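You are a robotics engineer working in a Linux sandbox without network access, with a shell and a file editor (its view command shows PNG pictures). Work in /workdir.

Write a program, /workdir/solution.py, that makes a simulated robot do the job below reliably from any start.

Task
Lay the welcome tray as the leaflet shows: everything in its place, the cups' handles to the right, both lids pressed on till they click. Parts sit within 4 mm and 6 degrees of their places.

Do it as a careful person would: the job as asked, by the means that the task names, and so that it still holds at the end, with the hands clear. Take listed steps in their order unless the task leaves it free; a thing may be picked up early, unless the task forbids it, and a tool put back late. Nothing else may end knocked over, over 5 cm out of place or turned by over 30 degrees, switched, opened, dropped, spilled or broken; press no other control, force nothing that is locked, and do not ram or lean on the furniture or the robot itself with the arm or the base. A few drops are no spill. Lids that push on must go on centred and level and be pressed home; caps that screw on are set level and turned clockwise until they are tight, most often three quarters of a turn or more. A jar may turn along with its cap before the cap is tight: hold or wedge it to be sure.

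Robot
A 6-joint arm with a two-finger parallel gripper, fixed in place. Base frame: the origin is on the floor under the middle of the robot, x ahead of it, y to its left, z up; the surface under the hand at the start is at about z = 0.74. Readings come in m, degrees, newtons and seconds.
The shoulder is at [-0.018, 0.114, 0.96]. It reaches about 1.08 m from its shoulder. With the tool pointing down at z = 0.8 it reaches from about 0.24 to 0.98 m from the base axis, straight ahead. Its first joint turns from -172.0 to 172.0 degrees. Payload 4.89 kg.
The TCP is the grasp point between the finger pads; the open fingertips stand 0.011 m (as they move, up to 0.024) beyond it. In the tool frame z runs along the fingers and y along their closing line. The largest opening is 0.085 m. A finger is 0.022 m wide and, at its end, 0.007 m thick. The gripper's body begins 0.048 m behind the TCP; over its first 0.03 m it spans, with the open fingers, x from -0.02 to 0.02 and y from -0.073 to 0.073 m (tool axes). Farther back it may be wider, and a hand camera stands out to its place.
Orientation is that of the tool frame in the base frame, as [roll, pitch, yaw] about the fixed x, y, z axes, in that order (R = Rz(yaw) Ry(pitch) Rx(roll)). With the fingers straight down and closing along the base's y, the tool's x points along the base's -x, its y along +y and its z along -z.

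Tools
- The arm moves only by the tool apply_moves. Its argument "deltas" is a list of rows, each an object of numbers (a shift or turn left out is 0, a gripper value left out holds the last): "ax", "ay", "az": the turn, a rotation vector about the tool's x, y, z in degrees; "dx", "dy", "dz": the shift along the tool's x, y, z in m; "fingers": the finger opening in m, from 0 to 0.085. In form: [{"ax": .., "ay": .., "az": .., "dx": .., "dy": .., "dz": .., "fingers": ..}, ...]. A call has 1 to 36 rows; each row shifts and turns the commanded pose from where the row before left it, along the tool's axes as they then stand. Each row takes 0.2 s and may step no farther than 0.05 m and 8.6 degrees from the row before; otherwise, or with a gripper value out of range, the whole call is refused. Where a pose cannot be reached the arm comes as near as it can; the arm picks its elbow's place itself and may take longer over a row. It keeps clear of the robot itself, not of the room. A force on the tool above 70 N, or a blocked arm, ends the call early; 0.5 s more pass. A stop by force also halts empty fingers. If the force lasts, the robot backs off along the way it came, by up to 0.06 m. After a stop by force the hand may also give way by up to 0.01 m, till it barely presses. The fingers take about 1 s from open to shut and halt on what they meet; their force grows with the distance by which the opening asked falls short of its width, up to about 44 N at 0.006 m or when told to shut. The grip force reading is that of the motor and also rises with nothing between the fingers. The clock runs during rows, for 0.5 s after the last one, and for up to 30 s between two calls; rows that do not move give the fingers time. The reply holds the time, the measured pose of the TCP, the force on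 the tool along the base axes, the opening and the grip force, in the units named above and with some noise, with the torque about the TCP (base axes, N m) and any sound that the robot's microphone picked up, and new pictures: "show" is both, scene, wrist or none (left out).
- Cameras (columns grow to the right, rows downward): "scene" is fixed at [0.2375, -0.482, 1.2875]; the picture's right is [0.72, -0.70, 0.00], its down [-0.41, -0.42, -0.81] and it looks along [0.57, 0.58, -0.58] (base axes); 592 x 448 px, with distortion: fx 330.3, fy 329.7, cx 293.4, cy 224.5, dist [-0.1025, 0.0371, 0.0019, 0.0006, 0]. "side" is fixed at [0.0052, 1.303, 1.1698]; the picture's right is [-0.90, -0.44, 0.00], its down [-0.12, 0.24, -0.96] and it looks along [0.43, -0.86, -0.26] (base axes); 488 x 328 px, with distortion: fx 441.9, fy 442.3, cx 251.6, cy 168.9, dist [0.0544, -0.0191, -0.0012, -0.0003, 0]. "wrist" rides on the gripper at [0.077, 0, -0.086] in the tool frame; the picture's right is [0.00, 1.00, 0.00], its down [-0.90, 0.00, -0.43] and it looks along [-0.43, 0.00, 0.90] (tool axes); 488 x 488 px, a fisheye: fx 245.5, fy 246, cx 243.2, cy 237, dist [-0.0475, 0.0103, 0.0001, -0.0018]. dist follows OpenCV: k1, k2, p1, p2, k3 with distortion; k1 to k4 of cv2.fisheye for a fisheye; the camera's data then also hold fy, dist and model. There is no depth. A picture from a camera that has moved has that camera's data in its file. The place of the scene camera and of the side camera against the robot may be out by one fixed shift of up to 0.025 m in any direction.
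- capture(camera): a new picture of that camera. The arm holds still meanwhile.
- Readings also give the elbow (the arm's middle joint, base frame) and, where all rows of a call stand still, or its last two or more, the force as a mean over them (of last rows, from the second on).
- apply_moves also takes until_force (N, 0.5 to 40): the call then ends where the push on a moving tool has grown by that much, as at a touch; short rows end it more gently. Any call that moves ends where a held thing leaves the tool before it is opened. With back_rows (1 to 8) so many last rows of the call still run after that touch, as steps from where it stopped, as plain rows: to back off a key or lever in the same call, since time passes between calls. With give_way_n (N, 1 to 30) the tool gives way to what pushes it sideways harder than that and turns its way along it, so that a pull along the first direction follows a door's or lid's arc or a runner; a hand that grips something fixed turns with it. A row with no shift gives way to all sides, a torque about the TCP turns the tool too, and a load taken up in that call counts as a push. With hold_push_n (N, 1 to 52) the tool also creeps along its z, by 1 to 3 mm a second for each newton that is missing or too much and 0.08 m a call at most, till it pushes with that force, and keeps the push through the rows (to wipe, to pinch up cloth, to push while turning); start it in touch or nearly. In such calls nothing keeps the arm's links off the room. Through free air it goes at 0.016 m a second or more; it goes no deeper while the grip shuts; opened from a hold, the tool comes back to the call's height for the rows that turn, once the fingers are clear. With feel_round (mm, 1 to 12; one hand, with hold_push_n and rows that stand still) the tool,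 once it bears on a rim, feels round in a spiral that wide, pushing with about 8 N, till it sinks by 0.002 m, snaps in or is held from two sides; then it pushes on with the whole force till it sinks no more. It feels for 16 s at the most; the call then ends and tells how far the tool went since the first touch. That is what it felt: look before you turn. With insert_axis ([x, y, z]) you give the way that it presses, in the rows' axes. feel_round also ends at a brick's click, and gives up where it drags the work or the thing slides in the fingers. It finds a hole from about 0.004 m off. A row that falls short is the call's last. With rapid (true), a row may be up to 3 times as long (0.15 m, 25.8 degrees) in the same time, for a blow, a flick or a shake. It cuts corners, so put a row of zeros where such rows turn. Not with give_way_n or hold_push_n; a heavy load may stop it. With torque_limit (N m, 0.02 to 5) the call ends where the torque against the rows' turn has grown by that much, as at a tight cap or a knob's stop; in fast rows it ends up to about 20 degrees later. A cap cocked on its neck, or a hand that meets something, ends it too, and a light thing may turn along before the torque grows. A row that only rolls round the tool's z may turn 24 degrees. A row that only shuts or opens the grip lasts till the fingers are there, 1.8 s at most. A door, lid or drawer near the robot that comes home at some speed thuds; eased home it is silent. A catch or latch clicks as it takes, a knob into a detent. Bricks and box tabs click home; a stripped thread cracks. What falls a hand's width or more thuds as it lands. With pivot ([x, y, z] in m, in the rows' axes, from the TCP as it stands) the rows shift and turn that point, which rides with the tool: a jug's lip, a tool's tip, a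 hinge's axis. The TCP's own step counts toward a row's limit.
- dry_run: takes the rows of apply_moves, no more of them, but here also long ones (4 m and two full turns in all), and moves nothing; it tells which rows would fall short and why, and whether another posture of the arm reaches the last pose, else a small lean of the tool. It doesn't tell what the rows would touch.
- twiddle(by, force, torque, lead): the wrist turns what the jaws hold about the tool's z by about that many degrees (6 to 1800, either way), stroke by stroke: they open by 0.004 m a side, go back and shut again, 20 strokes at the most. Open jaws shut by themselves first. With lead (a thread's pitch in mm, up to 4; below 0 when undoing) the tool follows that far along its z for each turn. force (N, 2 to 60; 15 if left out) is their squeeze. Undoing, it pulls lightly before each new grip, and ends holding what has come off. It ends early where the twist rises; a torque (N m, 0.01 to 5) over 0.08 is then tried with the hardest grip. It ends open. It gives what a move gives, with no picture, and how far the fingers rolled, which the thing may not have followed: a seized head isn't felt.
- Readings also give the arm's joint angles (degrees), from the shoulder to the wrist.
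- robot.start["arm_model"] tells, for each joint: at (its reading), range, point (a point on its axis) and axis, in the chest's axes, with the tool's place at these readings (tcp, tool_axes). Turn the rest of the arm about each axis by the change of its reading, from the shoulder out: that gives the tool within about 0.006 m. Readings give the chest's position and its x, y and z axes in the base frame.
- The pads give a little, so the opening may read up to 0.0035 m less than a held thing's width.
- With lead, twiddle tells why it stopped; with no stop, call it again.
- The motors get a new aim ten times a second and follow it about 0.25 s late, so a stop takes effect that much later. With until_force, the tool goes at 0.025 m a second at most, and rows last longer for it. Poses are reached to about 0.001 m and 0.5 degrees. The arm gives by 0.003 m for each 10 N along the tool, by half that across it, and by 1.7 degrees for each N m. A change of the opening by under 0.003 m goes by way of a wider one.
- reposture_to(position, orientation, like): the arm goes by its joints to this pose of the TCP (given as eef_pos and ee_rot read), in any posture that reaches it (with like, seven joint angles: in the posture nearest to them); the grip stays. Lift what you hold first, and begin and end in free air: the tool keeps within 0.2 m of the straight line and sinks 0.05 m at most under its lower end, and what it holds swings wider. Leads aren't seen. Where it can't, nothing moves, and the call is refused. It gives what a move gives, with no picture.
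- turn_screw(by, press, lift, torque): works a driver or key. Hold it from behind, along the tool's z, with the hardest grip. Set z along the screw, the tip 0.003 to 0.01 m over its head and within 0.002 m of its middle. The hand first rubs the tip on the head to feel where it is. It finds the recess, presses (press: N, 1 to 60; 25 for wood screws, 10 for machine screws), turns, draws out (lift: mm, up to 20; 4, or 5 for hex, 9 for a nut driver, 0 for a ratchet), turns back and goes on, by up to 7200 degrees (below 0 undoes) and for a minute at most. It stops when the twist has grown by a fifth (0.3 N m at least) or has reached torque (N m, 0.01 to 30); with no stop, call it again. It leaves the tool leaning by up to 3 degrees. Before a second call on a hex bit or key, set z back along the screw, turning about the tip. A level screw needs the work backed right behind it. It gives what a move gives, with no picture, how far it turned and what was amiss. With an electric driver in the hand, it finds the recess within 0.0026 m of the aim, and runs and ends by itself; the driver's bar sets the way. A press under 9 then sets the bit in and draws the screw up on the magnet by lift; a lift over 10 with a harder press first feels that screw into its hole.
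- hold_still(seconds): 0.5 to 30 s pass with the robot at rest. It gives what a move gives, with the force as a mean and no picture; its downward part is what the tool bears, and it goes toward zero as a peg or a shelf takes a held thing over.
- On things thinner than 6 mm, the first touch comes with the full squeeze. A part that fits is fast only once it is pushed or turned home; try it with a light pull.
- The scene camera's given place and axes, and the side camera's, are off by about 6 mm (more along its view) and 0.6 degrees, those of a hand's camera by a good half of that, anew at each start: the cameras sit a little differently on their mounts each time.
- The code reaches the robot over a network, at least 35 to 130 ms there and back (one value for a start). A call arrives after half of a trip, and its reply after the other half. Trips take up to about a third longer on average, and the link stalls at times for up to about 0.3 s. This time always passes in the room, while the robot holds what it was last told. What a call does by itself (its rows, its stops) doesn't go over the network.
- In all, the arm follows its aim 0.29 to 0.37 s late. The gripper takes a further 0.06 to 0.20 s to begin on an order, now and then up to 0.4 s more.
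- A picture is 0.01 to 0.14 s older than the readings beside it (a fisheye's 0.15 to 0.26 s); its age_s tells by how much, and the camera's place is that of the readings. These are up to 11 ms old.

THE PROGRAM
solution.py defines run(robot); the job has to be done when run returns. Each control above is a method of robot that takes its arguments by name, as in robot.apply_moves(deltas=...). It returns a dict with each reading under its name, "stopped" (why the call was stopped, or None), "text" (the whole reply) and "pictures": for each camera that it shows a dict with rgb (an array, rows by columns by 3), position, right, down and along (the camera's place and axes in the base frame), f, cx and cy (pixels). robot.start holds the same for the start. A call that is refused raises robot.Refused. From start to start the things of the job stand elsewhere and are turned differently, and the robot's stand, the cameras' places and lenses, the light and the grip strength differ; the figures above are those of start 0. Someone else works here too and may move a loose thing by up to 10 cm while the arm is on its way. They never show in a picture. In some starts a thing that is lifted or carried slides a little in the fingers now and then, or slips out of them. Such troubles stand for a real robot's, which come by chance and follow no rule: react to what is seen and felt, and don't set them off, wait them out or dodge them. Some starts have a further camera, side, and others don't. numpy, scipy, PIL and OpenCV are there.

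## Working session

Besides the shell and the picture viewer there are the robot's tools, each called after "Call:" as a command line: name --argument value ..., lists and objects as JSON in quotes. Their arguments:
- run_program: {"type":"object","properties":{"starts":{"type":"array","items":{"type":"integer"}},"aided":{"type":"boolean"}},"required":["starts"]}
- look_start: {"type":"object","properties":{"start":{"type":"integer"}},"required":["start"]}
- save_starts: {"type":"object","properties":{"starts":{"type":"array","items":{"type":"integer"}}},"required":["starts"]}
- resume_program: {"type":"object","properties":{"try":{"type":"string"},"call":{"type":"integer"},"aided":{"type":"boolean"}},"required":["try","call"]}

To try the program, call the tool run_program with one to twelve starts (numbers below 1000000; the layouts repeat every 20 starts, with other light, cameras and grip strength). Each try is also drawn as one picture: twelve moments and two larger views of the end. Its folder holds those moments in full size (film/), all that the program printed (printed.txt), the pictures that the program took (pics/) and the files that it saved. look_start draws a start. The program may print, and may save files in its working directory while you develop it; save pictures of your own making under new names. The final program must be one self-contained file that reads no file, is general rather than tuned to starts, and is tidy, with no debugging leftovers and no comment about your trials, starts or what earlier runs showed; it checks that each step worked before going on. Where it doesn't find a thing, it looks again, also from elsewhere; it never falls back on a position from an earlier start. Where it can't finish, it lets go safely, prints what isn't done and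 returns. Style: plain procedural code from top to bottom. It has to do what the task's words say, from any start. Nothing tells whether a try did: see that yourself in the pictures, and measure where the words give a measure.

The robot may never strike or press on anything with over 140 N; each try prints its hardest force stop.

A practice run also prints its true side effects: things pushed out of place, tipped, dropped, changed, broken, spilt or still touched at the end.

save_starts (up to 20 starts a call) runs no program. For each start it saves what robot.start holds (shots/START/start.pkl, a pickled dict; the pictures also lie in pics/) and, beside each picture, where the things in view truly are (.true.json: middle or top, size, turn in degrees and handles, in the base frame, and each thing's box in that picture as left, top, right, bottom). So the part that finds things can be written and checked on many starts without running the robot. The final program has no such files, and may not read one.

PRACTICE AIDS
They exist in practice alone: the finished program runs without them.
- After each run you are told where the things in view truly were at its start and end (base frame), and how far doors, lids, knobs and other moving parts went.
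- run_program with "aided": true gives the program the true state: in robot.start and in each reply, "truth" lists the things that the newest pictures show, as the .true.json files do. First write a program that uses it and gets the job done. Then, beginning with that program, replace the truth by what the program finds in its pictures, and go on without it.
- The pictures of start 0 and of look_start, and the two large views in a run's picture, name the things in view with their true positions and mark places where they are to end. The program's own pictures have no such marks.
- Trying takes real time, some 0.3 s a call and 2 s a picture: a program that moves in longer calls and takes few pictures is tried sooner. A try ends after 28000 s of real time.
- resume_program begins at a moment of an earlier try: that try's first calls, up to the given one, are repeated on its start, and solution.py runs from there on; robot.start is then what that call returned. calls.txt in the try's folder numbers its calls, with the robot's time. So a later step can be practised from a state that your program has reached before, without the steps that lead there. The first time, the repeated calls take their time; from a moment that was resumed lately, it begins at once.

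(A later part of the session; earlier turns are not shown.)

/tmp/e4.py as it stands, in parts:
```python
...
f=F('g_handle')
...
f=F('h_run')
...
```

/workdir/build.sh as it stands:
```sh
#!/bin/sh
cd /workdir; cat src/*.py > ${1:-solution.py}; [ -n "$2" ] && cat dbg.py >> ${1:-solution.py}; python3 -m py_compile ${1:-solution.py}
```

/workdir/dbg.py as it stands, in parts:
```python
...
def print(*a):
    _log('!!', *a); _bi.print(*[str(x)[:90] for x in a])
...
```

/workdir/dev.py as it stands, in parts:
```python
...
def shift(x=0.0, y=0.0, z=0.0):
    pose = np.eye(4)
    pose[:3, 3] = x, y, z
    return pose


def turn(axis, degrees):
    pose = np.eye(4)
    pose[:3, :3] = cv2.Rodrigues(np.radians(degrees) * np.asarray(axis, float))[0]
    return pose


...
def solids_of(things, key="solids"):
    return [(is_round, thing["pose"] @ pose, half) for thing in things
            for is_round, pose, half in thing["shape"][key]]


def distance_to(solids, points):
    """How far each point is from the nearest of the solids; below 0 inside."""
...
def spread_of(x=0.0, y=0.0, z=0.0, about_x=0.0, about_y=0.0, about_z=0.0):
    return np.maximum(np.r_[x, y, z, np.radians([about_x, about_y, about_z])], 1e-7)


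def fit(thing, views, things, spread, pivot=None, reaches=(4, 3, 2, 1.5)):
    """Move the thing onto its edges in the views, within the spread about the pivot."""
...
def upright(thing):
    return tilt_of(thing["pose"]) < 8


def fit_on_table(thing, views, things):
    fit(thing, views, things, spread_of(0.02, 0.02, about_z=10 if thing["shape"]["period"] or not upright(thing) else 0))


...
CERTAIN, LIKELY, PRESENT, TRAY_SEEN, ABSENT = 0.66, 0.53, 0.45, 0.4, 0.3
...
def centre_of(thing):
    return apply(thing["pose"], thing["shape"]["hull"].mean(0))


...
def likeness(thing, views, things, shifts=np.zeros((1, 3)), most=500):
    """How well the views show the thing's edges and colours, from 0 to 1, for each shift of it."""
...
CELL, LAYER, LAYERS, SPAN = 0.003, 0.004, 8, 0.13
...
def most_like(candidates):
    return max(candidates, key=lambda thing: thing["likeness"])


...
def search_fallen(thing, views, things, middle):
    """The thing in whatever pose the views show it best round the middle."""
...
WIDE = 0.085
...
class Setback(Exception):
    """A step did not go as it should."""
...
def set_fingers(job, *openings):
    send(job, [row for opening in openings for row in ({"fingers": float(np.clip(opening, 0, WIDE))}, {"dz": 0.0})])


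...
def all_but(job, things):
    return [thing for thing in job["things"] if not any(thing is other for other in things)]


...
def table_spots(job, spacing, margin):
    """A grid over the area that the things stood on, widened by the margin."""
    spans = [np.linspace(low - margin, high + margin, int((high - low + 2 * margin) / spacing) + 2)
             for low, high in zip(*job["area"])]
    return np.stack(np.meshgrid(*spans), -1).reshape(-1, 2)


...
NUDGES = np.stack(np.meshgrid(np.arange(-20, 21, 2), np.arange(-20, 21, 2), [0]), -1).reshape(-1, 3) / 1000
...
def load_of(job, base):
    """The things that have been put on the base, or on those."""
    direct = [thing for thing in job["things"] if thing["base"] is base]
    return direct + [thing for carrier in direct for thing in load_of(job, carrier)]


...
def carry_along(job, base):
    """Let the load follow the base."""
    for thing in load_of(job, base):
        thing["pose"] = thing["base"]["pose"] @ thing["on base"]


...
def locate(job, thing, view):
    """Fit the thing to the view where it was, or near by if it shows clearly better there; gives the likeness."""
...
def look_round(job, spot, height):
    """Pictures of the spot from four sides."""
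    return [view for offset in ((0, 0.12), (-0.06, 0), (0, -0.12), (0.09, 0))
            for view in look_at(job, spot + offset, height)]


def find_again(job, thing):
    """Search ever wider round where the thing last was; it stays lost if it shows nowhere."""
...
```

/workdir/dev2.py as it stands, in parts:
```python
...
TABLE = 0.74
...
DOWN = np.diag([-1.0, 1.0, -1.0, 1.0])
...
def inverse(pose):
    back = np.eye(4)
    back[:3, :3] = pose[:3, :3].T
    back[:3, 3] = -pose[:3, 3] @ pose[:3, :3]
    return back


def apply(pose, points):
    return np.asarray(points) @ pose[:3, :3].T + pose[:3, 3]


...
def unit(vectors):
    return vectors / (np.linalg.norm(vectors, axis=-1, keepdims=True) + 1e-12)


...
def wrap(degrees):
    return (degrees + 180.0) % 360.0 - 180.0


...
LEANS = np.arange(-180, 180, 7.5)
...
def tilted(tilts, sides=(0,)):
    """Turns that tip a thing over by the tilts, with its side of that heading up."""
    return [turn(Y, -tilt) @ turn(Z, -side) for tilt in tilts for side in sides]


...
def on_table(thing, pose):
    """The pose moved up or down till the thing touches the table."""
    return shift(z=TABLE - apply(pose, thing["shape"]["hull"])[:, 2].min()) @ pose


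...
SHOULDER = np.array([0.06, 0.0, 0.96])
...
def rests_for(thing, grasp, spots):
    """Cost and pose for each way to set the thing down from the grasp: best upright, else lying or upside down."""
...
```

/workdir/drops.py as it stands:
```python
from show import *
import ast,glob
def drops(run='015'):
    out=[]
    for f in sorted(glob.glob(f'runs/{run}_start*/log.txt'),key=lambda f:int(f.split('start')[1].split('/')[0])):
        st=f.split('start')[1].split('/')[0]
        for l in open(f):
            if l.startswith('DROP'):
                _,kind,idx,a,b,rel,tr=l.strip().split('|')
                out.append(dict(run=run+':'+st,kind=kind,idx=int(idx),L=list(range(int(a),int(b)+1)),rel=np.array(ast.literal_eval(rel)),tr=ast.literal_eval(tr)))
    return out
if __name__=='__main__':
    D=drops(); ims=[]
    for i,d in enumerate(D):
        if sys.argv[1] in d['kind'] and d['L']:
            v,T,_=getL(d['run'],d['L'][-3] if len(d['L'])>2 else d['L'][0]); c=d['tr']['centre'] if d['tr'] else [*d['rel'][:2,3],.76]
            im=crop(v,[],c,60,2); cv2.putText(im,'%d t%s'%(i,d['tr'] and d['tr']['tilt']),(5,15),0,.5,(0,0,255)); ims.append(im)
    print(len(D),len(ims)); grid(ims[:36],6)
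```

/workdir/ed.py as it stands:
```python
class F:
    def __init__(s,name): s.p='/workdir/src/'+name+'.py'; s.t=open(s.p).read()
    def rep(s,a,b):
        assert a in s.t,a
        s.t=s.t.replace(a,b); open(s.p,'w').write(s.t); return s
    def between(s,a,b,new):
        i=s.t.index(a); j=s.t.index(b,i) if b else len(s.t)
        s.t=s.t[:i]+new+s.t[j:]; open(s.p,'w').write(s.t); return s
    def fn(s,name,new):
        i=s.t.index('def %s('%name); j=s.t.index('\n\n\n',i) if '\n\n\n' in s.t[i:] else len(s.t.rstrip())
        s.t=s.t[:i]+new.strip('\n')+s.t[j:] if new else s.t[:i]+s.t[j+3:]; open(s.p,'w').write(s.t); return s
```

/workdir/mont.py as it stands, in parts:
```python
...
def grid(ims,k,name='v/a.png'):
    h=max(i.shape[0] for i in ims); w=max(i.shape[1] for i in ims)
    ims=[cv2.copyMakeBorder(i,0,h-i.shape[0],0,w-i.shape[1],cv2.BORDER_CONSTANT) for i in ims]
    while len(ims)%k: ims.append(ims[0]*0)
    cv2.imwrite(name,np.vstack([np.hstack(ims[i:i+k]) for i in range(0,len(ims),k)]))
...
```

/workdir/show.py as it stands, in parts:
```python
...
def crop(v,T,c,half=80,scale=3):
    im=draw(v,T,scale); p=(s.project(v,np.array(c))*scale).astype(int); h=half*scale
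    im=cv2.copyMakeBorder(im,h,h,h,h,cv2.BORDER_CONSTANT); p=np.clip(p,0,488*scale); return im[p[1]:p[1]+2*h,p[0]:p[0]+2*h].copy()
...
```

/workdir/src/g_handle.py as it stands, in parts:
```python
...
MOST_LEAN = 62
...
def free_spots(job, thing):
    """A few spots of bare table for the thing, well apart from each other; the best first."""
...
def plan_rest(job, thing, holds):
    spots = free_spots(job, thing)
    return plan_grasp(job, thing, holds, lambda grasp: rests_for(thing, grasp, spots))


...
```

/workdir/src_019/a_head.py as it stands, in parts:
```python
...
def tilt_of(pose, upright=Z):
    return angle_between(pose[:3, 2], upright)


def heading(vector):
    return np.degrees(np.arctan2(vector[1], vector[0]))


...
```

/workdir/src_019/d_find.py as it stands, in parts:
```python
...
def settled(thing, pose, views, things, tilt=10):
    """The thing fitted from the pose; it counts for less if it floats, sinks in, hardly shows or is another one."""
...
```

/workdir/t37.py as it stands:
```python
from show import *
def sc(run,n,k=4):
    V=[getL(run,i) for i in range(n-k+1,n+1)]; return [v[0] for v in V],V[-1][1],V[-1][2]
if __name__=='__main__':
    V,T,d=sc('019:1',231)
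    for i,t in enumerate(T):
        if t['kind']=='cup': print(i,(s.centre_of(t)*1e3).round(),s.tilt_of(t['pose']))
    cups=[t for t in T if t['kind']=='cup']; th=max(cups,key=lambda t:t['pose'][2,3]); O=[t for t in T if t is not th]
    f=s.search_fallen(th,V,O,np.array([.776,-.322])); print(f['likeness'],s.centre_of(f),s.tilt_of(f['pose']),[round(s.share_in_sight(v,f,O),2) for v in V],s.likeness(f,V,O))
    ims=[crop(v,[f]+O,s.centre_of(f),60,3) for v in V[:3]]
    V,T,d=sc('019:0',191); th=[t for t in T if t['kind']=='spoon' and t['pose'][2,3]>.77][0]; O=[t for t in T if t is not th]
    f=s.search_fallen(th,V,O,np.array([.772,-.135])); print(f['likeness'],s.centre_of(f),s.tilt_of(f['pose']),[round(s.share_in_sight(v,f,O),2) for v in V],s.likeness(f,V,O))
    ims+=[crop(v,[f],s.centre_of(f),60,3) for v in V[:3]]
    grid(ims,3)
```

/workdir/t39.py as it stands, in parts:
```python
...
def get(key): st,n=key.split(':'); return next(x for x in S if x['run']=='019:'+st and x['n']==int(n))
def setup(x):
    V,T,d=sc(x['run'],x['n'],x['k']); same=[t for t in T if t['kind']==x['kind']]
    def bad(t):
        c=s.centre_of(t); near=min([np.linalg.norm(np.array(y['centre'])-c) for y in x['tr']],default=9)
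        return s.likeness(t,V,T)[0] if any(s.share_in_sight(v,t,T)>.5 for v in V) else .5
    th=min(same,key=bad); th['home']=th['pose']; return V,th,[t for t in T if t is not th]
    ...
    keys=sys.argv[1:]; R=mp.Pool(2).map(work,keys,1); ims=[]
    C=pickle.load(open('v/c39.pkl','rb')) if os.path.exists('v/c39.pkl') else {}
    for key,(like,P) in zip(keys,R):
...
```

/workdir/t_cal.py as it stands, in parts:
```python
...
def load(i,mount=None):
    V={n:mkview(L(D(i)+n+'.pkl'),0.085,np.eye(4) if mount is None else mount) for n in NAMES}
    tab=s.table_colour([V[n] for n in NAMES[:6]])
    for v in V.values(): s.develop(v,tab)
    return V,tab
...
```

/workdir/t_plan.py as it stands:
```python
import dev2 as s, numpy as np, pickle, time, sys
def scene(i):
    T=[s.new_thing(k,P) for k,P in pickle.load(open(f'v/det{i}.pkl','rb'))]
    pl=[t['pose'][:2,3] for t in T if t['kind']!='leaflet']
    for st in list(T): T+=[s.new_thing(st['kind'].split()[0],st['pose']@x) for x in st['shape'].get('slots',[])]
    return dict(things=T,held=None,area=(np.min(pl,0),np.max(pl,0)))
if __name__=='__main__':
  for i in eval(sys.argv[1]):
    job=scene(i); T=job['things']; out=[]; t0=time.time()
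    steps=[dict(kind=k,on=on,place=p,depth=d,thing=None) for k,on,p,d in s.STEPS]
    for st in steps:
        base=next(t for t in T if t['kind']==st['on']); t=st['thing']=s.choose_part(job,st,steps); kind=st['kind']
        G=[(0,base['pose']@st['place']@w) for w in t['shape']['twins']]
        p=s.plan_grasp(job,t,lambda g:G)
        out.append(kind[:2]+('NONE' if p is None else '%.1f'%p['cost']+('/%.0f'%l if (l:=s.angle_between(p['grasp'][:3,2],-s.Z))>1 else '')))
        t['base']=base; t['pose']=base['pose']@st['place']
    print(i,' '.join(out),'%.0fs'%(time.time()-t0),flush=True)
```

```bash
cd /workdir && export OMP_NUM_THREADS=1 OPENBLAS_NUM_THREADS=1 && cat > e2.py <<'E'
from ed import F
F('h_run').rep('''    holds = [one for one in thing["shape"]["holds"] if upright(thing) and not one["probe"] or one["width"] < 0.005]
''','''    ready = upright(thing) or thing["kind"] == "divider"
    holds = [one for one in thing["shape"]["holds"] if ready and not one["probe"]]
''')
F('d_find').rep('''    if any(other["kind"] == thing["kind"] and np.linalg.norm(centre_of(other) - centre_of(thing)) < 0.007 for other in things):
        shown = 0
    thing["likeness"] = likeness(thing, views, things)[0] * min(1, shown / 1.2) - 15 * np.clip(abs(gap) - 0.003, 0, 0.02)
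''','''    alike = solids_of([other for other in things if other["kind"] == thing["kind"]])
    if distance_to(alike, centre_of(thing)[None])[0] < 0.001:
        shown = 0
    doubt = 15 * np.clip(abs(gap) - 0.003, 0, 0.02)
    thing["likeness"] = likeness(thing, views, things)[0] * min(1, np.sqrt(shown / 2.2)) - doubt
''')
F('d_find').rep('''        poses += [best["pose"] @ turn(Z, angle) for angle in range(20, 360, 20) if thing["kind"] == "cup"]
''','''        poses += [best["pose"] @ look_alike for look_alike in LOOK_ALIKES.get(thing["kind"], [])]
''')
F('d_find').rep('''CELL, LAYER, LAYERS, SPAN = 0.003, 0.004, 8, 0.13
''','''CELL, LAYER, LAYERS, SPAN = 0.003, 0.004, 8, 0.13
LOOK_ALIKES = dict(cup=[turn(Z, angle) for angle in range(20, 360, 20)],
                   divider=[shift(z=0.027) @ turn(X, 90) @ shift(z=-0.027)],
                   spoon=[shift(z=0.0045) @ turn(Y, angle) @ shift(z=-0.0045) for angle in range(45, 360, 45)])
''')
E
PYTHONPATH=. python3 e2.py && ./build.sh dev.py && time python3 t39.py 6:483 6:196 6:212 4:58 4:38 4:48 6:99 0:183 0:191 1:231 4:69
```

```text
6:483 divider was 0.84 now 0.63 tilt 27 [455. 224. 797.] truth 218 mm [0.0, 1.0, 0.2, 0.0]
6:196 divider was 0.75 now 0.60 tilt 57 [453. 298. 798.] truth 221 mm [0.0, 1.0, 0.4, 0.0]
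6:212 divider was 0.73 now 0.60 tilt 123 [443. 180. 801.] truth 241 mm [0.2, 1.0, 1.0, 0.0]
4:58 divider was 0.70 now 0.58 tilt 90 [809. 275. 768.] truth 269 mm [0.7, 0.5, 0.6, 0.7]
4:38 divider was 0.66 now 0.53 tilt 20 [804. 224. 795.] truth 320 mm [0.9, 0.1, 1.0, 1.0]
4:48 divider was 0.69 now 0.62 tilt 89 [807. 266. 771.] truth 277 mm [0.5, 0.7, 0.8, 0.7]
6:99 divider was 0.68 now 0.63 tilt 75 [637. 337. 798.] truth 87 mm [0.4, 0.5, 0.1, 1.0]
0:183 spoon was 0.59 now 0.57 tilt 86 [ 485. -274.  751.] truth 10 mm [1.0, 0.9, 0.9, 0.8]
0:191 spoon was 0.77 now 0.39 tilt 7 [ 787. -130.  758.] truth 344 mm [0.3, 0.3, 0.2, 0.3]
1:231 cup was 0.71 now 0.65 tilt 89 [ 776. -322.  767.] truth 8 mm [1.0, 1.0, 1.0, 1.0]
4:69 divider was 0.74 now 0.74 tilt 88 [777. 541. 768.] truth 1 mm [0.9, 1.0, 1.0, 1.0]
real	3m35.828s
user	6m45.996s
sys	0m1.683s
```

```bash
cd /workdir && cat ds19.py; python3 - <<'E'
import pickle,numpy as np
S=pickle.load(open('v/s19.pkl','rb')); print(len(S),S[0].keys())
from collections import Counter
print(Counter((x['run'],x['kind']) for x in S))
E
```

```text
import re,pickle,numpy as np,glob
def searches(run='019'):
    out=[]
    for f in sorted(glob.glob(f'runs/{run}_start*/log.txt')):
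        st=f.split('start')[1].split('/')[0]
        for i,l in enumerate(open(f)):
            m=re.match(r'    L(\d+) search (.*) (\d) (\[.*?\]) (-?\d\.\d\d) tilt (\d+) (\[.*\]) (\d+)s',l)
            if not m: continue
            n,kind,k,mid,like,tilt,c,dt=m.groups(); n=int(n);k=int(k);c=np.array(eval(c))/1e3; mid=np.array(eval(mid))/1e3
            tr=[]
            for j in range(n-k+1,n+1):
                tr+=[x for x in pickle.load(open(f'runs/{run}_start{st}/L{j:03d}.pkl','rb'))['truth'] or [] if kind.split()[0] in x['name'] and 'centre' in x]
            d=min([np.linalg.norm(x['centre']-c) for x in tr],default=9)
            out.append(dict(run=f'{run}:{st}',line=i,n=n,k=k,kind=kind,mid=mid,like=float(like),tilt=int(tilt),c=c,d=d,tr=tr))
    return out
if __name__=='__main__':
    S=searches(); pickle.dump(S,open('v/s19.pkl','wb'))
    for kind in sorted({x['kind'].split()[-1] for x in S}):
        A=[x for x in S if x['kind'].endswith(kind)]
        t=sorted(x['like'] for x in A if x['d']<.02); f=sorted(((x['like'],x['run'][4:],x['n']) for x in A if x['d']>=.02),reverse=True)
        print(kind,len(t),'true low',t[:6],'med',np.median(t) if t else 0,'| other',len(f),' '.join('%.2f@%s:%d'%x for x in f[:16]))
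255 dict_keys(['run', 'line', 'n', 'k', 'kind', 'mid', 'like', 'tilt', 'c', 'd', 'tr'])
Counter({('019:6', 'divider'): 79, ('019:1', 'divider'): 40, ('019:2', 'red pack'): 29, ('019:4', 'divider'): 10, ('019:0', 'spoon'): 6, ('019:0', 'divider'): 5, ('019:0', 'cup'): 4, ('019:2', 'divider'): 4, ('019:2', 'cup'): 4, ('019:2', 'spoon'): 4, ('019:3', 'divider'): 4, ('019:3', 'milk'): 4, ('019:4', 'cup'): 4, ('019:6', 'spoon'): 4, ('019:1', 'coffee canister'): 3, ('019:3', 'green pack'): 3, ('019:3', 'sugar canister'): 3, ('019:3', 'spoon'): 3, ('019:6', 'coffee canister'): 3, ('019:6', 'milk'): 3, ('019:0', 'lid'): 2, ('019:0', 'milk'): 2, ('019:1', 'milk'): 2, ('019:1', 'yellow pack'): 2, ('019:1', 'lid'): 2, ('019:1', 'cup'): 2, ('019:1', 'spoon'): 2, ('019:2', 'lid'): 2, ('019:3', 'red pack'): 2, ('019:4', 'spoon'): 2, ('019:6', 'lid'): 2, ('019:1', 'red pack'): 1, ('019:1', 'green pack'): 1, ('019:1', 'sugar canister'): 1, ('019:2', 'green pack'): 1, ('019:2', 'yellow pack'): 1, ('019:3', 'rack'): 1, ('019:3', 'coffee canister'): 1, ('019:3', 'lid'): 1, ('019:4', 'rack'): 1, ('019:4', 'green pack'): 1, ('019:4', 'sugar canister'): 1, ('019:4', 'milk'): 1, ('019:6', 'red pack'): 1, ('019:6', 'yellow pack'): 1})
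```

```bash
cd /workdir && export OMP_NUM_THREADS=1 OPENBLAS_NUM_THREADS=1 && cat > t41.py <<'E'
from t39 import *
C=pickle.load(open('v/c39.pkl','rb')); ims=[]
for key in sys.argv[1:]:
    x=get(key); V,th,O=setup(x); f=dict(th,pose=C[key]); c=s.centre_of(f)
    for v in V:
        im=crop(v,[f],c,45,4); cv2.putText(im,key+' %.2f'%s.likeness(f,[v],O)[0],(5,15),0,.5,(0,0,255)); ims.append(im)
grid(ims,4)
E
python3 t41.py 0:183 1:231 4:69
```

```text
(no output)
```

View /workdir/v/a.png

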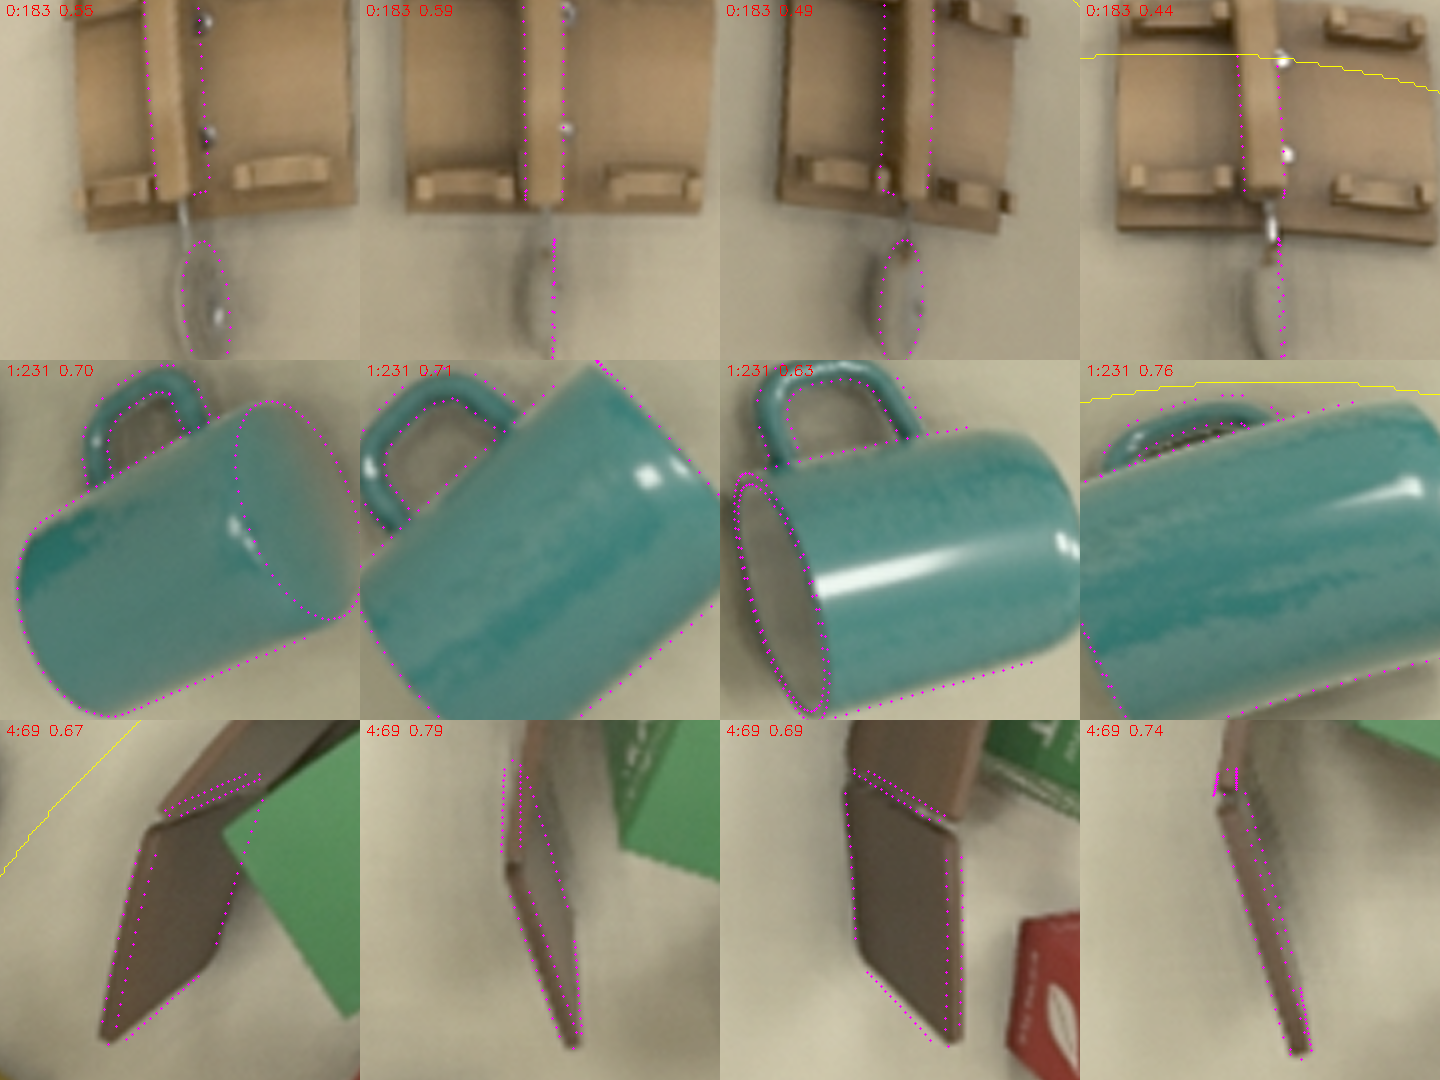

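```bash
cd /workdir && export OMP_NUM_THREADS=1 OPENBLAS_NUM_THREADS=1 && cat > t42.py <<'E'
from t39 import *
C=pickle.load(open('v/c39.pkl','rb')); key='4:69'
x=get(key); V,th,O=setup(x); f=dict(th,pose=C[key]); print(x['tr'][0], x['tr'][1]); print(f['pose'].round(3)); ims=[]
for a in (0,30,45,60,75,90,105,120,150):
    g=s.settled(th,f['pose']@s.shift(z=.027)@s.turn(s.X,a)@s.shift(z=-.027),V,O); print(a,'%.3f'%g['likeness'],'tilt %.0f'%s.tilt_of(g['pose']),(s.centre_of(g)*1e3).round(1),'normal',g['pose'][:3,0].round(2))
    if a==90:
        for v in V: ims.append(crop(v,[g]+O,s.centre_of(g),70,2))
print([(t['kind'],(s.centre_of(t)*1e3).round()) for t in O if t['kind']=='divider'])
grid(ims,4)
E
python3 t42.py
```

```text
{'name': 'divider', 'centre': [0.726, 0.539, 0.767], 'size': [0.004, 0.05, 0.054], 'yaw': -99.0, 'tilt': 180, 'foot_top_z': [0.74, 0.794]} {'name': 'divider', 'centre': [0.777, 0.542, 0.767], 'size': [0.004, 0.05, 0.054], 'yaw': -75.0, 'tilt': 180, 'foot_top_z': [0.74, 0.794]}
[[-0.254 -0.038 -0.966  0.803]
 [ 0.967 -0.015 -0.254  0.548]
 [-0.005 -0.999  0.041  0.767]
 [ 0.     0.     0.     1.   ]]
0 0.737 tilt 87 [776.9 541.5 767.9] normal [-0.25  0.97 -0.  ]
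30 0.729 tilt 85 [776.5 541.5 767.6] normal [-0.25  0.97  0.  ]
45 0.547 tilt 50 [776.1 541.5 770.3] normal [-0.26  0.97 -0.  ]
60 0.704 tilt 4 [776.9 541.9 767.1] normal [-0.25  0.97  0.01]
75 0.726 tilt 0 [776.3 541.6 766.8] normal [-0.26  0.97  0.  ]
90 0.727 tilt 0 [776.4 541.6 766.8] normal [-0.26  0.97  0.  ]
105 0.728 tilt 0 [776.4 541.6 766.8] normal [-0.26  0.97  0.  ]
120 0.731 tilt 1 [776.8 541.7 766.7] normal [-0.26  0.97  0.  ]
150 0.699 tilt 87 [775.3 540.4 768.8] normal [-0.27  0.96 -0.03]
[('divider', array([792., 164., 770.]))]
```

View /workdir/v/a.png

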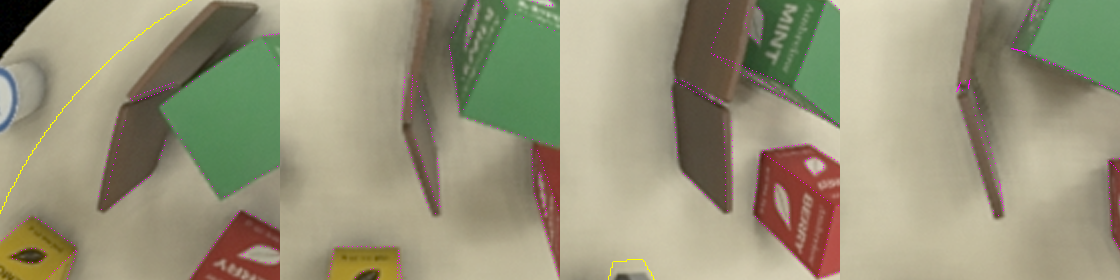

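```bash
cd /workdir && export OMP_NUM_THREADS=1 OPENBLAS_NUM_THREADS=1 && python3 ds19.py; cat t29.py | head -40
```

```text
canister 12 true low [0.74, 0.74, 0.75, 0.77, 0.77, 0.77] med 0.775 | other 0 
cup 14 true low [0.47, 0.52, 0.56, 0.67, 0.67, 0.67] med 0.695 | other 0 
divider 67 true low [0.61, 0.7, 0.7, 0.72, 0.72, 0.74] med 0.84 | other 75 0.84@6:483 0.82@6:540 0.75@6:196 0.74@6:431 0.73@6:212 0.72@6:425 0.72@6:312 0.72@6:263 0.72@6:216 0.71@6:533 0.71@6:235 0.70@6:269 0.70@6:128 0.70@6:120 0.70@4:58 0.69@6:548
lid 0 true low [] med 0 | other 9 0.84@2:190 0.84@1:334 0.83@6:184 0.83@2:201 0.82@3:119 0.82@0:91 0.81@1:168 0.81@0:80 0.80@6:203
milk 7 true low [0.8, 0.87, 0.88, 0.89, 0.89, 0.91] med 0.89 | other 5 0.92@3:171 0.85@6:320 0.81@6:301 0.80@3:164 0.79@6:254
pack 41 true low [0.81, 0.83, 0.83, 0.84, 0.85, 0.85] med 0.86 | other 2 0.87@3:71 0.87@3:64
rack 2 true low [0.82, 0.87] med 0.845 | other 0 
spoon 17 true low [0.59, 0.71, 0.78, 0.78, 0.8, 0.8] med 0.81 | other 4 0.79@6:406 0.77@0:191 0.75@0:197 0.70@0:187
from drops import *
import time,os,multiprocessing as mp
D=drops()
def scene(i,found):
    d=D[i]; V=[getL(d['run'],n) for n in d['L']]; T=V[-1][1]
    for j in range(i):
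        if D[j]['run']==d['run']:
            T[D[j]['idx']]['pose']=found[j] if found.get(j) is not None else s.shift(3,3,0)
    th=T[d['idx']]; th['home']=th['pose']; return [v[0] for v in V],th,[t for t in T if t is not th]
def centre(th):
    h=th['shape']['hull']; return s.apply(th['pose'],(h.min(0)+h.max(0))/2)
def judge(d,f):
    if 'pose' not in f: return 'none',False
    t=s.angle_between(f['pose'][:3,2],s.Z)
    if not d['tr']: return 'like %.2f tilt %.0f (no truth)'%(f['likeness'],t),None
    e=(centre(f)-d['tr']['centre'])*1e3; dt=abs(t-d['tr']['tilt'])
    if d['kind']=='divider': dt=min(dt,abs(180-t-d['tr']['tilt']))
    return 'like %.2f tilt %.0f/%d err %s'%(f['likeness'],t,d['tr']['tilt'],e.round(1)),np.linalg.norm(e)<4.5 and dt<12
def work(run):
    found=dict(OLD); out=[]
    for i,d in enumerate(D):
        if d['run']!=run or not d['L'] or not any(k in d['kind'] or k==str(i) for k in KINDS): continue
        V,th,T=scene(i,found); t0=time.time(); V=V[-4:]
        mid=np.mean([v['eye'][:2] for v in V],0)+[.02,0]
        f=s.search_fallen(th,V,T,mid); txt,ok=judge(d,f)
        found[i]=f['pose'] if f['likeness']>.45 and ok is not False else found.get(i)
        out.append((i,found[i],f.get('pose'),ok,'%d %s %s %s %.0fs'%(i,d['kind'],{True:'ok',False:'BAD',None:'?'}[ok if ok is None else bool(ok)],txt,time.time()-t0)))
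    return out
OLD=pickle.load(open('v/found.pkl','rb')) if os.path.exists('v/found.pkl') else {}
if __name__=='__main__':
    KINDS=sys.argv[1:] or ['']
    R=sum(mp.Pool(2).map(work,sorted({d['run'] for d in D}),1),[])
    OLD.update({r[0]:r[1] for r in R}); pickle.dump(OLD,open('v/found.pkl','wb')); pickle.dump({r[0]:r[2] for r in R},open('v/last.pkl','wb'))
    open('v/t29.txt','w').write('\n'.join(r[4] for r in sorted(R,key=lambda r:(D[r[0]]['kind'],r[0])))+'\n')
```

```bash
cd /workdir && export OMP_NUM_THREADS=1 OPENBLAS_NUM_THREADS=1 && cat > e3.py <<'E'
from ed import F
F('d_find').rep('doubt = 15 * np.clip(abs(gap) - 0.003, 0, 0.02)','doubt = np.interp(abs(gap), [0.001, 0.003, 0.023], [0, 0.02, 0.3])')
F('g_handle').fn('locate','''def locate(job, thing, view):
    """Fit the thing to the view where it was, or near by if it shows clearly better there; gives the likeness."""
    things, before, tries = job["things"], thing["pose"], []
    if not upright(thing):
        fit(thing, [view], things, spread_of(0.0005, 0.0005, about_z=1), shift(*centre_of(thing)), (2, 1.5))
        return likeness(thing, [view], things)[0]
    scores = likeness(thing, [view], things, NUDGES)
    for nudge, cost in ((np.zeros(3), 0), (NUDGES[np.argmax(scores - 3 * np.linalg.norm(NUDGES, axis=1))], 0.06)):
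        thing["pose"] = shift(*nudge) @ before
        fit_on_table(thing, [view], things)
        tries.append((likeness(thing, [view], things)[0] - cost, thing["pose"]))
    score, thing["pose"] = max(tries, key=lambda pair: pair[0])
    if score < PRESENT:
        score, thing["pose"] = scores[len(NUDGES) // 2], before
    return score
''')
F('c_vision').rep('about_z=10 if thing["shape"]["period"] or not upright(thing) else 0','about_z=10 if thing["shape"]["period"] else 0')
F('g_handle').fn('find_again','''def find_again(job, thing):
    """Search ever wider round where the thing last was; it stays lost if it shows nowhere.

    The longer the search goes on, the less likeness will do. Much on the tray looks a little like a divider.
    """
    others = [other for other in all_but(job, [thing] + load_of(job, thing)) if not other["lost"]]
    last, best = centre_of(thing)[:2], dict(likeness=0.0)
    spots = sorted(table_spots(job, 0.2, 0.08), key=lambda spot: np.linalg.norm(spot - last))
    bar = CERTAIN + 0.06 * (thing["kind"] == "divider") + 0.03 * bool(thing["failed"])
    thing["lost"] = True
    set_fingers(job, WIDE)
    for count, spot in enumerate([last] + [spot for spot in spots if np.linalg.norm(spot - last) > 0.07], 1):
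        found = thing
        for _ in range(2):
            found = search_fallen(found, look_round(job, spot, 0.225), others, spot)
            centred, spot = np.linalg.norm(centre_of(found)[:2] - spot) < 0.06, centre_of(found)[:2]
            if centred or found["likeness"] < PRESENT:
                best = most_like([best, found])
                break
        if best["likeness"] > bar - min(0.015 * count, CERTAIN - LIKELY):
            thing.update(pose=best["pose"], home=best["pose"], lost=False)
            carry_along(job, thing)
            return
    thing["searches"] += 1
''')
F('e_arm').rep('''class Setback(Exception):
    """A step did not go as it should."""
''','''class Setback(Exception):
    """A step did not go as it should."""


def check_time(job):
    if job["reading"]["clock"] > TIME_LIMIT:
        raise TimeoutError("it takes too long")
''').rep('WIDE = 0.085\n','WIDE = 0.085\nTIME_LIMIT = 3600\n')
F('g_handle').rep('''        found = thing
        for _ in range(2):''','''        check_time(job)
        found = thing
        for _ in range(2):''')
F('h_run').rep('''    for _ in range(10):
        try:''','''    for _ in range(10):
        check_time(job)
        try:''').rep('except (Setback, robot.Refused) as trouble:','except (Setback, TimeoutError, robot.Refused) as trouble:')
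E
PYTHONPATH=. python3 e3.py && ./build.sh dev.py && ./build.sh dev2.py && grep -n "fit_on_table\|upright(" src/*.py && sed -i 's/p=s.plan_grasp(job,t,lambda g:G)/p=s.plan_grasp(job,t,[h for h in t["shape"]["holds"] if not h["probe"]],lambda g:G)/' t_plan.py && time (python3 t_plan.py "range(0,10)" & python3 t_plan.py "range(10,20)"; wait)
```

```text
src/c_vision.py:211:def upright(thing):
src/c_vision.py:215:def fit_on_table(thing, views, things):
src/d_find.py:93:            fit_on_table(thing, near, things)
src/g_handle.py:31:    if not upright(thing):
src/g_handle.py:37:        fit_on_table(thing, [view], things)
src/g_handle.py:253:    if not reached or not -0.0025 < job["reading"]["opening"] - width < (0.0025 if upright(thing) else 0.005):
src/h_run.py:72:    ready = upright(thing) or thing["kind"] == "divider"
0 ra1.7/7 di0.0 di0.0 re0.2 gr0.3 ye0.3 co0.0 su0.0 li1.4 li1.4 mi0.3 mi0.3 mi0.3 mi0.3 cu0.4 cu0.1 sp1.8/7 sp0.6 17s
10 ra0.3 di0.0 di0.0 re3.2/23 gr0.2 ye5.5/38 co0.0 su0.0 li1.4 li1.4 mi0.3 mi0.3 mi0.3 mi0.3 cu0.1 cu0.6 sp1.8/7 sp0.5 21s
1 ra0.3 di0.0 di0.0 re1.2/7 gr0.3 ye0.2 co0.0 su0.0 li1.4 li1.4 mi0.3 mi0.3 mi0.3 mi0.3 cu0.2 cu0.2 sp1.8/7 sp0.6 18s
11 ra0.2 di0.0 di0.0 re0.2 gr0.2 ye0.2 co0.0 su0.0 li1.4 li1.4 mi0.3 mi0.3 mi0.3 mi0.3 cu0.1 cu0.2 sp1.8/7 sp0.6 19s
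2 ra0.3 di0.0 di0.0 re1.1/7 gr0.2 ye0.3 co0.0 su0.0 li1.4 li1.4 mi0.3 mi0.3 mi0.3 mi0.3 cu0.2 cu0.1 sp1.8/7 sp0.5 17s
12 ra0.3 di0.0 di0.0 re0.2 gr0.2 ye2.2/15 co0.0 su0.0 li1.4 li1.4 mi0.3 mi0.3 mi0.3 mi0.3 cu0.2 cu0.5 sp1.8/7 sp0.6 20s
13 ra0.4 di0.0 di0.0 re0.3 gr0.4 ye0.2 co0.0 su0.0 li1.4 li1.4 mi0.3 mi0.3 mi0.3 mi0.3 cu0.3 cu0.3 sp1.8/7 sp0.6 22s
3 ra0.8 di0.0 di0.0 re0.2 gr0.1 ye0.1 co0.9/7 su0.0 li1.4 li1.4 mi0.3 mi0.3 mi0.3 mi0.3 cu3.5/23 cu3.0/22 sp1.9/7 sp0.7 33s
14 ra0.2 di0.0 di0.1 re0.2 gr0.2 ye1.2/7 co0.0 su0.0 li1.4 li1.4 mi0.3 mi0.3 mi0.3 mi0.3 cu0.5 cu0.1 sp1.8/7 sp0.5 24s
4 ra0.3 di0.0 di0.0 re4.2/30 gr0.3 ye4.3/30 co0.0 su0.0 li1.4 li1.4 mi0.3 mi0.3 mi0.3 mi0.3 cu0.3 cu1.2/7 sp1.8/7 sp0.5 23s
15 ra0.4 di0.0 di0.1 re0.3 gr0.3 ye0.2 co0.0 su0.0 li1.4 li1.4 mi0.3 mi0.3 mi0.3 mi3.2/23 cu0.2 cu0.6 sp2.3/7 sp1.0 24s
5 ra0.2 di0.0 di0.0 re0.2 gr7.0/45 ye0.2 co0.0 su0.0 li1.4 li1.4 mi0.3 mi0.3 mi1.2/7 mi5.5/38 cu0.2 cu1.1/7 sp1.8/7 sp0.5 23s
16 ra0.4 di0.0 di0.0 re1.6/7 gr0.3 ye0.3 co0.0 su0.0 li1.4 li1.4 mi0.3 mi0.3 mi0.3 mi0.3 cu0.2 cu0.3 sp1.8/7 sp0.6 21s
6 ra0.3 di0.0 di0.1 re4.2/30 gr0.2 ye0.3 co0.0 su0.0 li1.4 li1.4 mi0.3 mi0.3 mi0.3 mi1.2/7 cu0.6 cu0.2 sp1.8/7 sp0.5 25s
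17 ra0.3 di0.0 di0.0 re0.2 gr0.4 ye2.2/15 co0.0 su0.0 li1.4 li1.4 mi0.3 mi0.3 mi0.3 mi0.3 cu0.4 cu0.1 sp1.8/7 sp0.6 19s
7 ra0.3 di0.1 di0.1 re3.1/23 gr1.2/7 ye2.1/15 co0.0 su0.0 li1.4 li1.4 mi0.3 mi0.3 mi0.3 mi0.3 cu0.1 cu0.4 sp1.8/7 sp0.5 19s
8 ra0.2 di0.0 di0.0 re0.2 gr0.2 ye1.2/7 co0.0 su0.0 li1.4 li1.4 mi0.3 mi0.3 mi0.4 mi0.3 cu0.2 cu0.2 sp1.8/7 sp0.6 20s
18 ra0.3 di0.0 di0.0 re4.2/30 gr0.2 ye2.1/15 co0.0 su1.9/15 li1.4 li1.4 mi0.3 mi0.3 mi1.2/7 mi1.2/7 cu0.5 cu0.1 sp2.3/7 sp1.0 24s
9 ra0.1 di0.2 di0.2 re2.9/23 gr0.0 ye0.0 co0.0 su0.0 li1.4 li1.4 mi0.3 mi0.3 mi0.3 mi0.3 cu0.1 cu0.5 sp2.0/7 sp0.8 22s
19 ra0.3 di0.0 di0.0 re0.2 gr0.3 ye0.3 co0.0 su0.0 li1.4 li1.4 mi0.3 mi0.3 mi0.3 mi0.3 cu0.4 cu0.2 sp1.8/7 sp0.6 22s
real	3m38.583s
user	7m9.399s
sys	0m0.386s
```

```bash
cd /workdir && export OMP_NUM_THREADS=1 OPENBLAS_NUM_THREADS=1 && cat > e4.py <<'E'
from ed import F
F('d_find').rep('''    things = [other for other in things if np.linalg.norm(other["pose"][:2, 3] - middle) < 0.4]
    poses = [thing''','''    if not views:
        return dict(thing, likeness=0.0)
    things = [other for other in things if np.linalg.norm(other["pose"][:2, 3] - middle) < 0.4]
    poses = [thing''')
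E
PYTHONPATH=. python3 e4.py; ./build.sh dev2.py; cat > t43.py <<'E'
from t_plan import *
import multiprocessing as mp
REST={'divider':[(90,0)],'pack':[(90,0),(180,0)],'canister':[(90,0),(180,0)],'lid':[(90,0),(145,0)],'milk':[(84,0),(180,0)],'cup':[(90,110),(90,-110)],'spoon':[(90,0),(180,0)]}
def work(i):
    rng=np.random.default_rng(i); out=[]
    for kind,rests in REST.items():
        for tilt,side in rests:
            job=scene(i); T=job['things']; c=[t for t in T if t['kind'].endswith(kind)]; t=c[rng.integers(len(c))]; O=[o for o in T if o is not t]
            for k in range(200):
                cen=s.centre_of(t)[:2]+rng.normal(0,.02+k*.0005,2)
                P=s.on_table(t,s.shift(*cen)@s.turn(s.Z,rng.uniform(0,360))@s.tilted([tilt],[side])[0]@s.shift(*-t['shape']['hull'].mean(0)))
                if s.distance_to(s.solids_of(O),s.apply(P,t['shape']['hull'])).min()>.002: break
            t['pose']=P; t0=time.time(); seq=[]
            for n in range(4):
                p=s.plan_rest(job,t,t['shape']['holds'])
                if not p: seq.append('NONE'); break
                g=p['goal']; tl=min(s.tilt_of(g@w) for w in t['shape']['twins'])
                seq.append('%.0f(%.0f/%.0f)'%(tl,s.tilt_of(t['pose']@p['grasp'],-s.Z),s.tilt_of(g@p['grasp'],-s.Z)))
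                if tl<t['shape']['rights']: break
                t['pose']=s.on_table(t,g)
            out.append('%s%d:%s%s'%(kind[:3],tilt,'>'.join(seq),' [%.0fs]'%(time.time()-t0) if time.time()-t0>25 else ''))
    return '%d '%i+'  '.join(out)
if __name__=='__main__':
    for l in mp.Pool(2).imap(work,eval(sys.argv[1])): print(l,flush=True)
E
time timeout 560 python3 t43.py "range(8)"
```

```text
0 div90:90(0/0)>0(45/45)  pac90:0(45/45)  pac180:90(38/53)>0(45/45)  can90:0(45/45)  can180:90(45/45)>0(45/45) [44s]  lid90:7(45/38)  lid145:38(48/60)  mil84:22(9/53)  mil180:90(45/45)>0(45/45) [52s]  cup90:15(31/45)  cup90:23(12/60)  spo90:90(0/0)>90(0/0)>90(0/0)>90(0/0)  spo180:60(60/60)
1 div90:0(38/53)  pac90:0(45/45)  pac180:90(60/30)>0(37/53)  can90:7(30/52)  can180:90(45/45)>0(38/53) [53s]  lid90:7(45/38)  lid145:180(20/15)>180(0/0)>180(0/0)>180(0/0) [71s]  mil84:0(39/45)  mil180:90(45/45)>0(45/45) [44s]  cup90:0(39/53)  cup90:15(25/53)  spo90:90(7/8)>90(0/0)>90(0/0)>90(0/0)  spo180:68(53/60)
2 div90:0(45/45)  pac90:90(15/15)>0(45/45)  pac180:90(45/45)>0(38/53)  can90:0(45/45)  can180:90(45/45)>0(45/45) [59s]  lid90:8(37/45)  lid145:180(27/60)>180(0/0)>180(0/0)>180(0/0) [82s]  mil84:90(6/0)>0(45/45) [26s]  mil180:90(45/45)>0(45/45) [44s]  cup90:0(46/45)  cup90:0(39/53)  spo90:90(0/0)>90(0/0)>90(0/0)>90(0/0)  spo180:60(60/60)
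3 div90:0(30/60)  pac90:7(30/52)  pac180:90(60/30)>90(0/0)>90(0/0)>90(0/0)  can90:0(45/45)  can180:90(45/45)>0(45/45) [69s]  lid90:7(45/38)  lid145:45(55/45)  mil84:7(24/52)  mil180:90(45/45)>0(45/45) [38s]  cup90:NONE  cup90:NONE  spo90:90(0/0)>90(0/0)>90(0/0)>90(0/0)  spo180:68(53/60)
real	9m20.026s
user	0m1.954s
sys	0m0.211s
```

```bash
cd /workdir && export OMP_NUM_THREADS=1 OPENBLAS_NUM_THREADS=1 && cat > t44.py <<'E'
from t_plan import *
job=scene(3); T=job['things']
for t in T: print(t['kind'],(t['pose'][:2,3]*1e3).round(),end='; ')
t=[t for t in T if t['kind']=='red pack'][0]; O=[o for o in T if o is not t]
sp=s.free_spots(job,t); print(); print([((x[:2]*1e3).round(),round(float(s.distance_to(s.solids_of(O),x[None])[0]),3)) for x in sp])
for yaw in range(0,360,45):
    t['pose']=s.on_table(t,s.shift(*sp[0][:2])@s.turn(s.Z,yaw)@s.tilted([90])[0]@s.shift(*-t['shape']['hull'].mean(0)))
    t0=time.time(); p=s.plan_rest(job,t,t['shape']['holds']); g=p['goal']
    print(yaw,'top heading %.0f'%s.heading(t['pose'][:3,2]),'%.1f'%p['cost'],'%.0f(%.0f/%.0f)'%(s.tilt_of(g),s.tilt_of(t['pose']@p['grasp'],-s.Z),s.tilt_of(g@p['grasp'],-s.Z)),(g[:2,3]*1e3).round(),'%.0fs'%(time.time()-t0))
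E
python3 t44.py
```

```text
tray [ 644. -290.]; leaflet [ 936. -295.]; red pack [874. 168.]; green pack [491. -56.]; yellow pack [637.   1.]; cup [ 834. -571.]; cup [ 737. -677.]; coffee canister [ 639. -681.]; sugar canister [ 428. -436.]; milk [795.  65.]; milk [859.  17.]; milk [486.  72.]; milk [492. 189.]; rack [719.  26.]; lid [ 481. -533.]; lid [ 559. -569.]; divider stand [567.  86.]; spoon stand [ 510. -669.]; divider [567.  62.]; divider [567. 110.]; spoon [ 530. -647.]; spoon [ 531. -691.]; 
[(array([874., 189.]), 0.131), (array([680., 189.]), 0.087), (array([777., 189.]), 0.09), (array([ 428., -325.]), 0.082)]
0 top heading 180 7.0 0(38/53) [874. 189.] 1s
45 top heading -135 7.1 0(38/53) [874. 189.] 2s
90 top heading -90 6.8 0(45/45) [874. 189.] 2s
135 top heading -45 9.0 15(15/60) [867. 195.] 2s
180 top heading -0 39.2 90(0/0) [838. 189.] 1s
225 top heading 45 39.3 90(0/0) [838. 189.] 2s
270 top heading 90 7.1 0(38/53) [874. 189.] 3s
315 top heading 135 6.9 0(45/45) [874. 189.] 4s
```

```bash
cd /workdir && export OMP_NUM_THREADS=1 OPENBLAS_NUM_THREADS=1 && cat > e5.py <<'E'
from ed import F
F('g_handle').fn('rests_for','''def rests_for(thing, grasp, spots):
    """Cost and pose for each way to set the thing down from the grasp.

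    Upright is best. Else it is left lying or upside down, with its top towards where the arm has room to lean.
    """
    shape, rests = thing["shape"], []
    centre = shape["hull"].mean(0)
    hands = [(DOWN @ turn(Y, lean), 0.002) for lean in LEANS if abs(lean) < MOST_LEAN]
    hands += [(DOWN @ turn(X, roll), 0.008) for roll in (-35, 35) if thing["kind"] == "spoon"]
    for hand, drop in hands:
        pose = hand @ inverse(grasp)
        pose = on_table(thing, shift(*-apply(pose, centre)) @ pose)
        tilt, height = min(tilt_of(pose @ twin) for twin in shape["twins"]), apply(pose, centre)[2] - TABLE
        righted, lying = tilt < shape["rights"], abs(wrap(4 * tilt)) < 4 and height < centre[2] + 0.008
        for rank, spot in enumerate(spots if righted or lying else []):
            out = (spot - SHOULDER) * [1, 1, 0]
            for rest in [shift(*spot[:2], drop) @ turn(Z, yaw) @ pose for yaw in range(0, 360, 45)]:
                extra = 0 if righted else 20 + 200 * height + 10 * (out - 0.5 * unit(out)) @ rest[:3, 2]
                rests.append((tilt / 6 + rank / 2 + extra, rest))
    return sorted(rests, key=lambda rest: rest[0])
''')
E
PYTHONPATH=. python3 e5.py; ./build.sh dev2.py; python3 t44.py | tail -4; sed -i "s/^def work(i):/if len(sys.argv)>2: REST={k:v for k,v in REST.items() if k in sys.argv[2:]}\ndef work(i):/" t43.py; time timeout 500 python3 t43.py "range(8)" spoon pack divider
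```

```text
180 top heading -0 36.9 90(0/0) [900. 214.] 1s
225 top heading 45 36.5 90(0/0) [910. 189.] 1s
270 top heading 90 7.1 0(38/53) [874. 189.] 2s
315 top heading 135 6.9 0(45/45) [874. 189.] 2s
0 div90:90(0/0)>90(0/0)>90(0/0)>90(0/0)  pac90:0(45/45)  pac180:90(53/38)>0(38/53)  spo90:55(0/35)  spo180:180(0/0)>180(0/0)>180(0/0)>180(0/0)
1 div90:0(38/53)  pac90:0(45/45)  pac180:90(53/38)>0(45/45)  spo90:55(8/35)  spo180:180(7/8)>60(60/60)
2 div90:0(45/45)  pac90:90(15/15)>0(45/45)  pac180:90(38/53)>0(45/45)  spo90:55(0/35)  spo180:60(60/60)
3 div90:0(30/60)  pac90:7(30/52)  pac180:90(52/38)>0(38/53)  spo90:55(0/35)  spo180:68(52/60)
4 div90:90(0/0)>0(45/45)  pac90:NONE  pac180:90(52/38)>0(45/45)  spo90:55(7/35)  spo180:68(53/60)
5 div90:90(8/0)>0(38/53)  pac90:7(30/52)  pac180:90(38/53)>0(45/45)  spo90:55(0/35)  spo180:180(7/8)>180(0/0)>180(0/0)>180(0/0)
6 div90:0(45/45)  pac90:0(30/60)  pac180:90(38/53)>0(37/53)  spo90:55(0/35)  spo180:180(0/0)>180(0/0)>180(0/0)>180(0/0)
7 div90:0(45/45)  pac90:0(45/45)  pac180:90(53/38)>0(45/45)  spo90:55(0/35)  spo180:180(0/0)>180(0/0)>180(0/0)>180(0/0)
real	1m57.432s
user	3m25.681s
sys	0m0.210s
```

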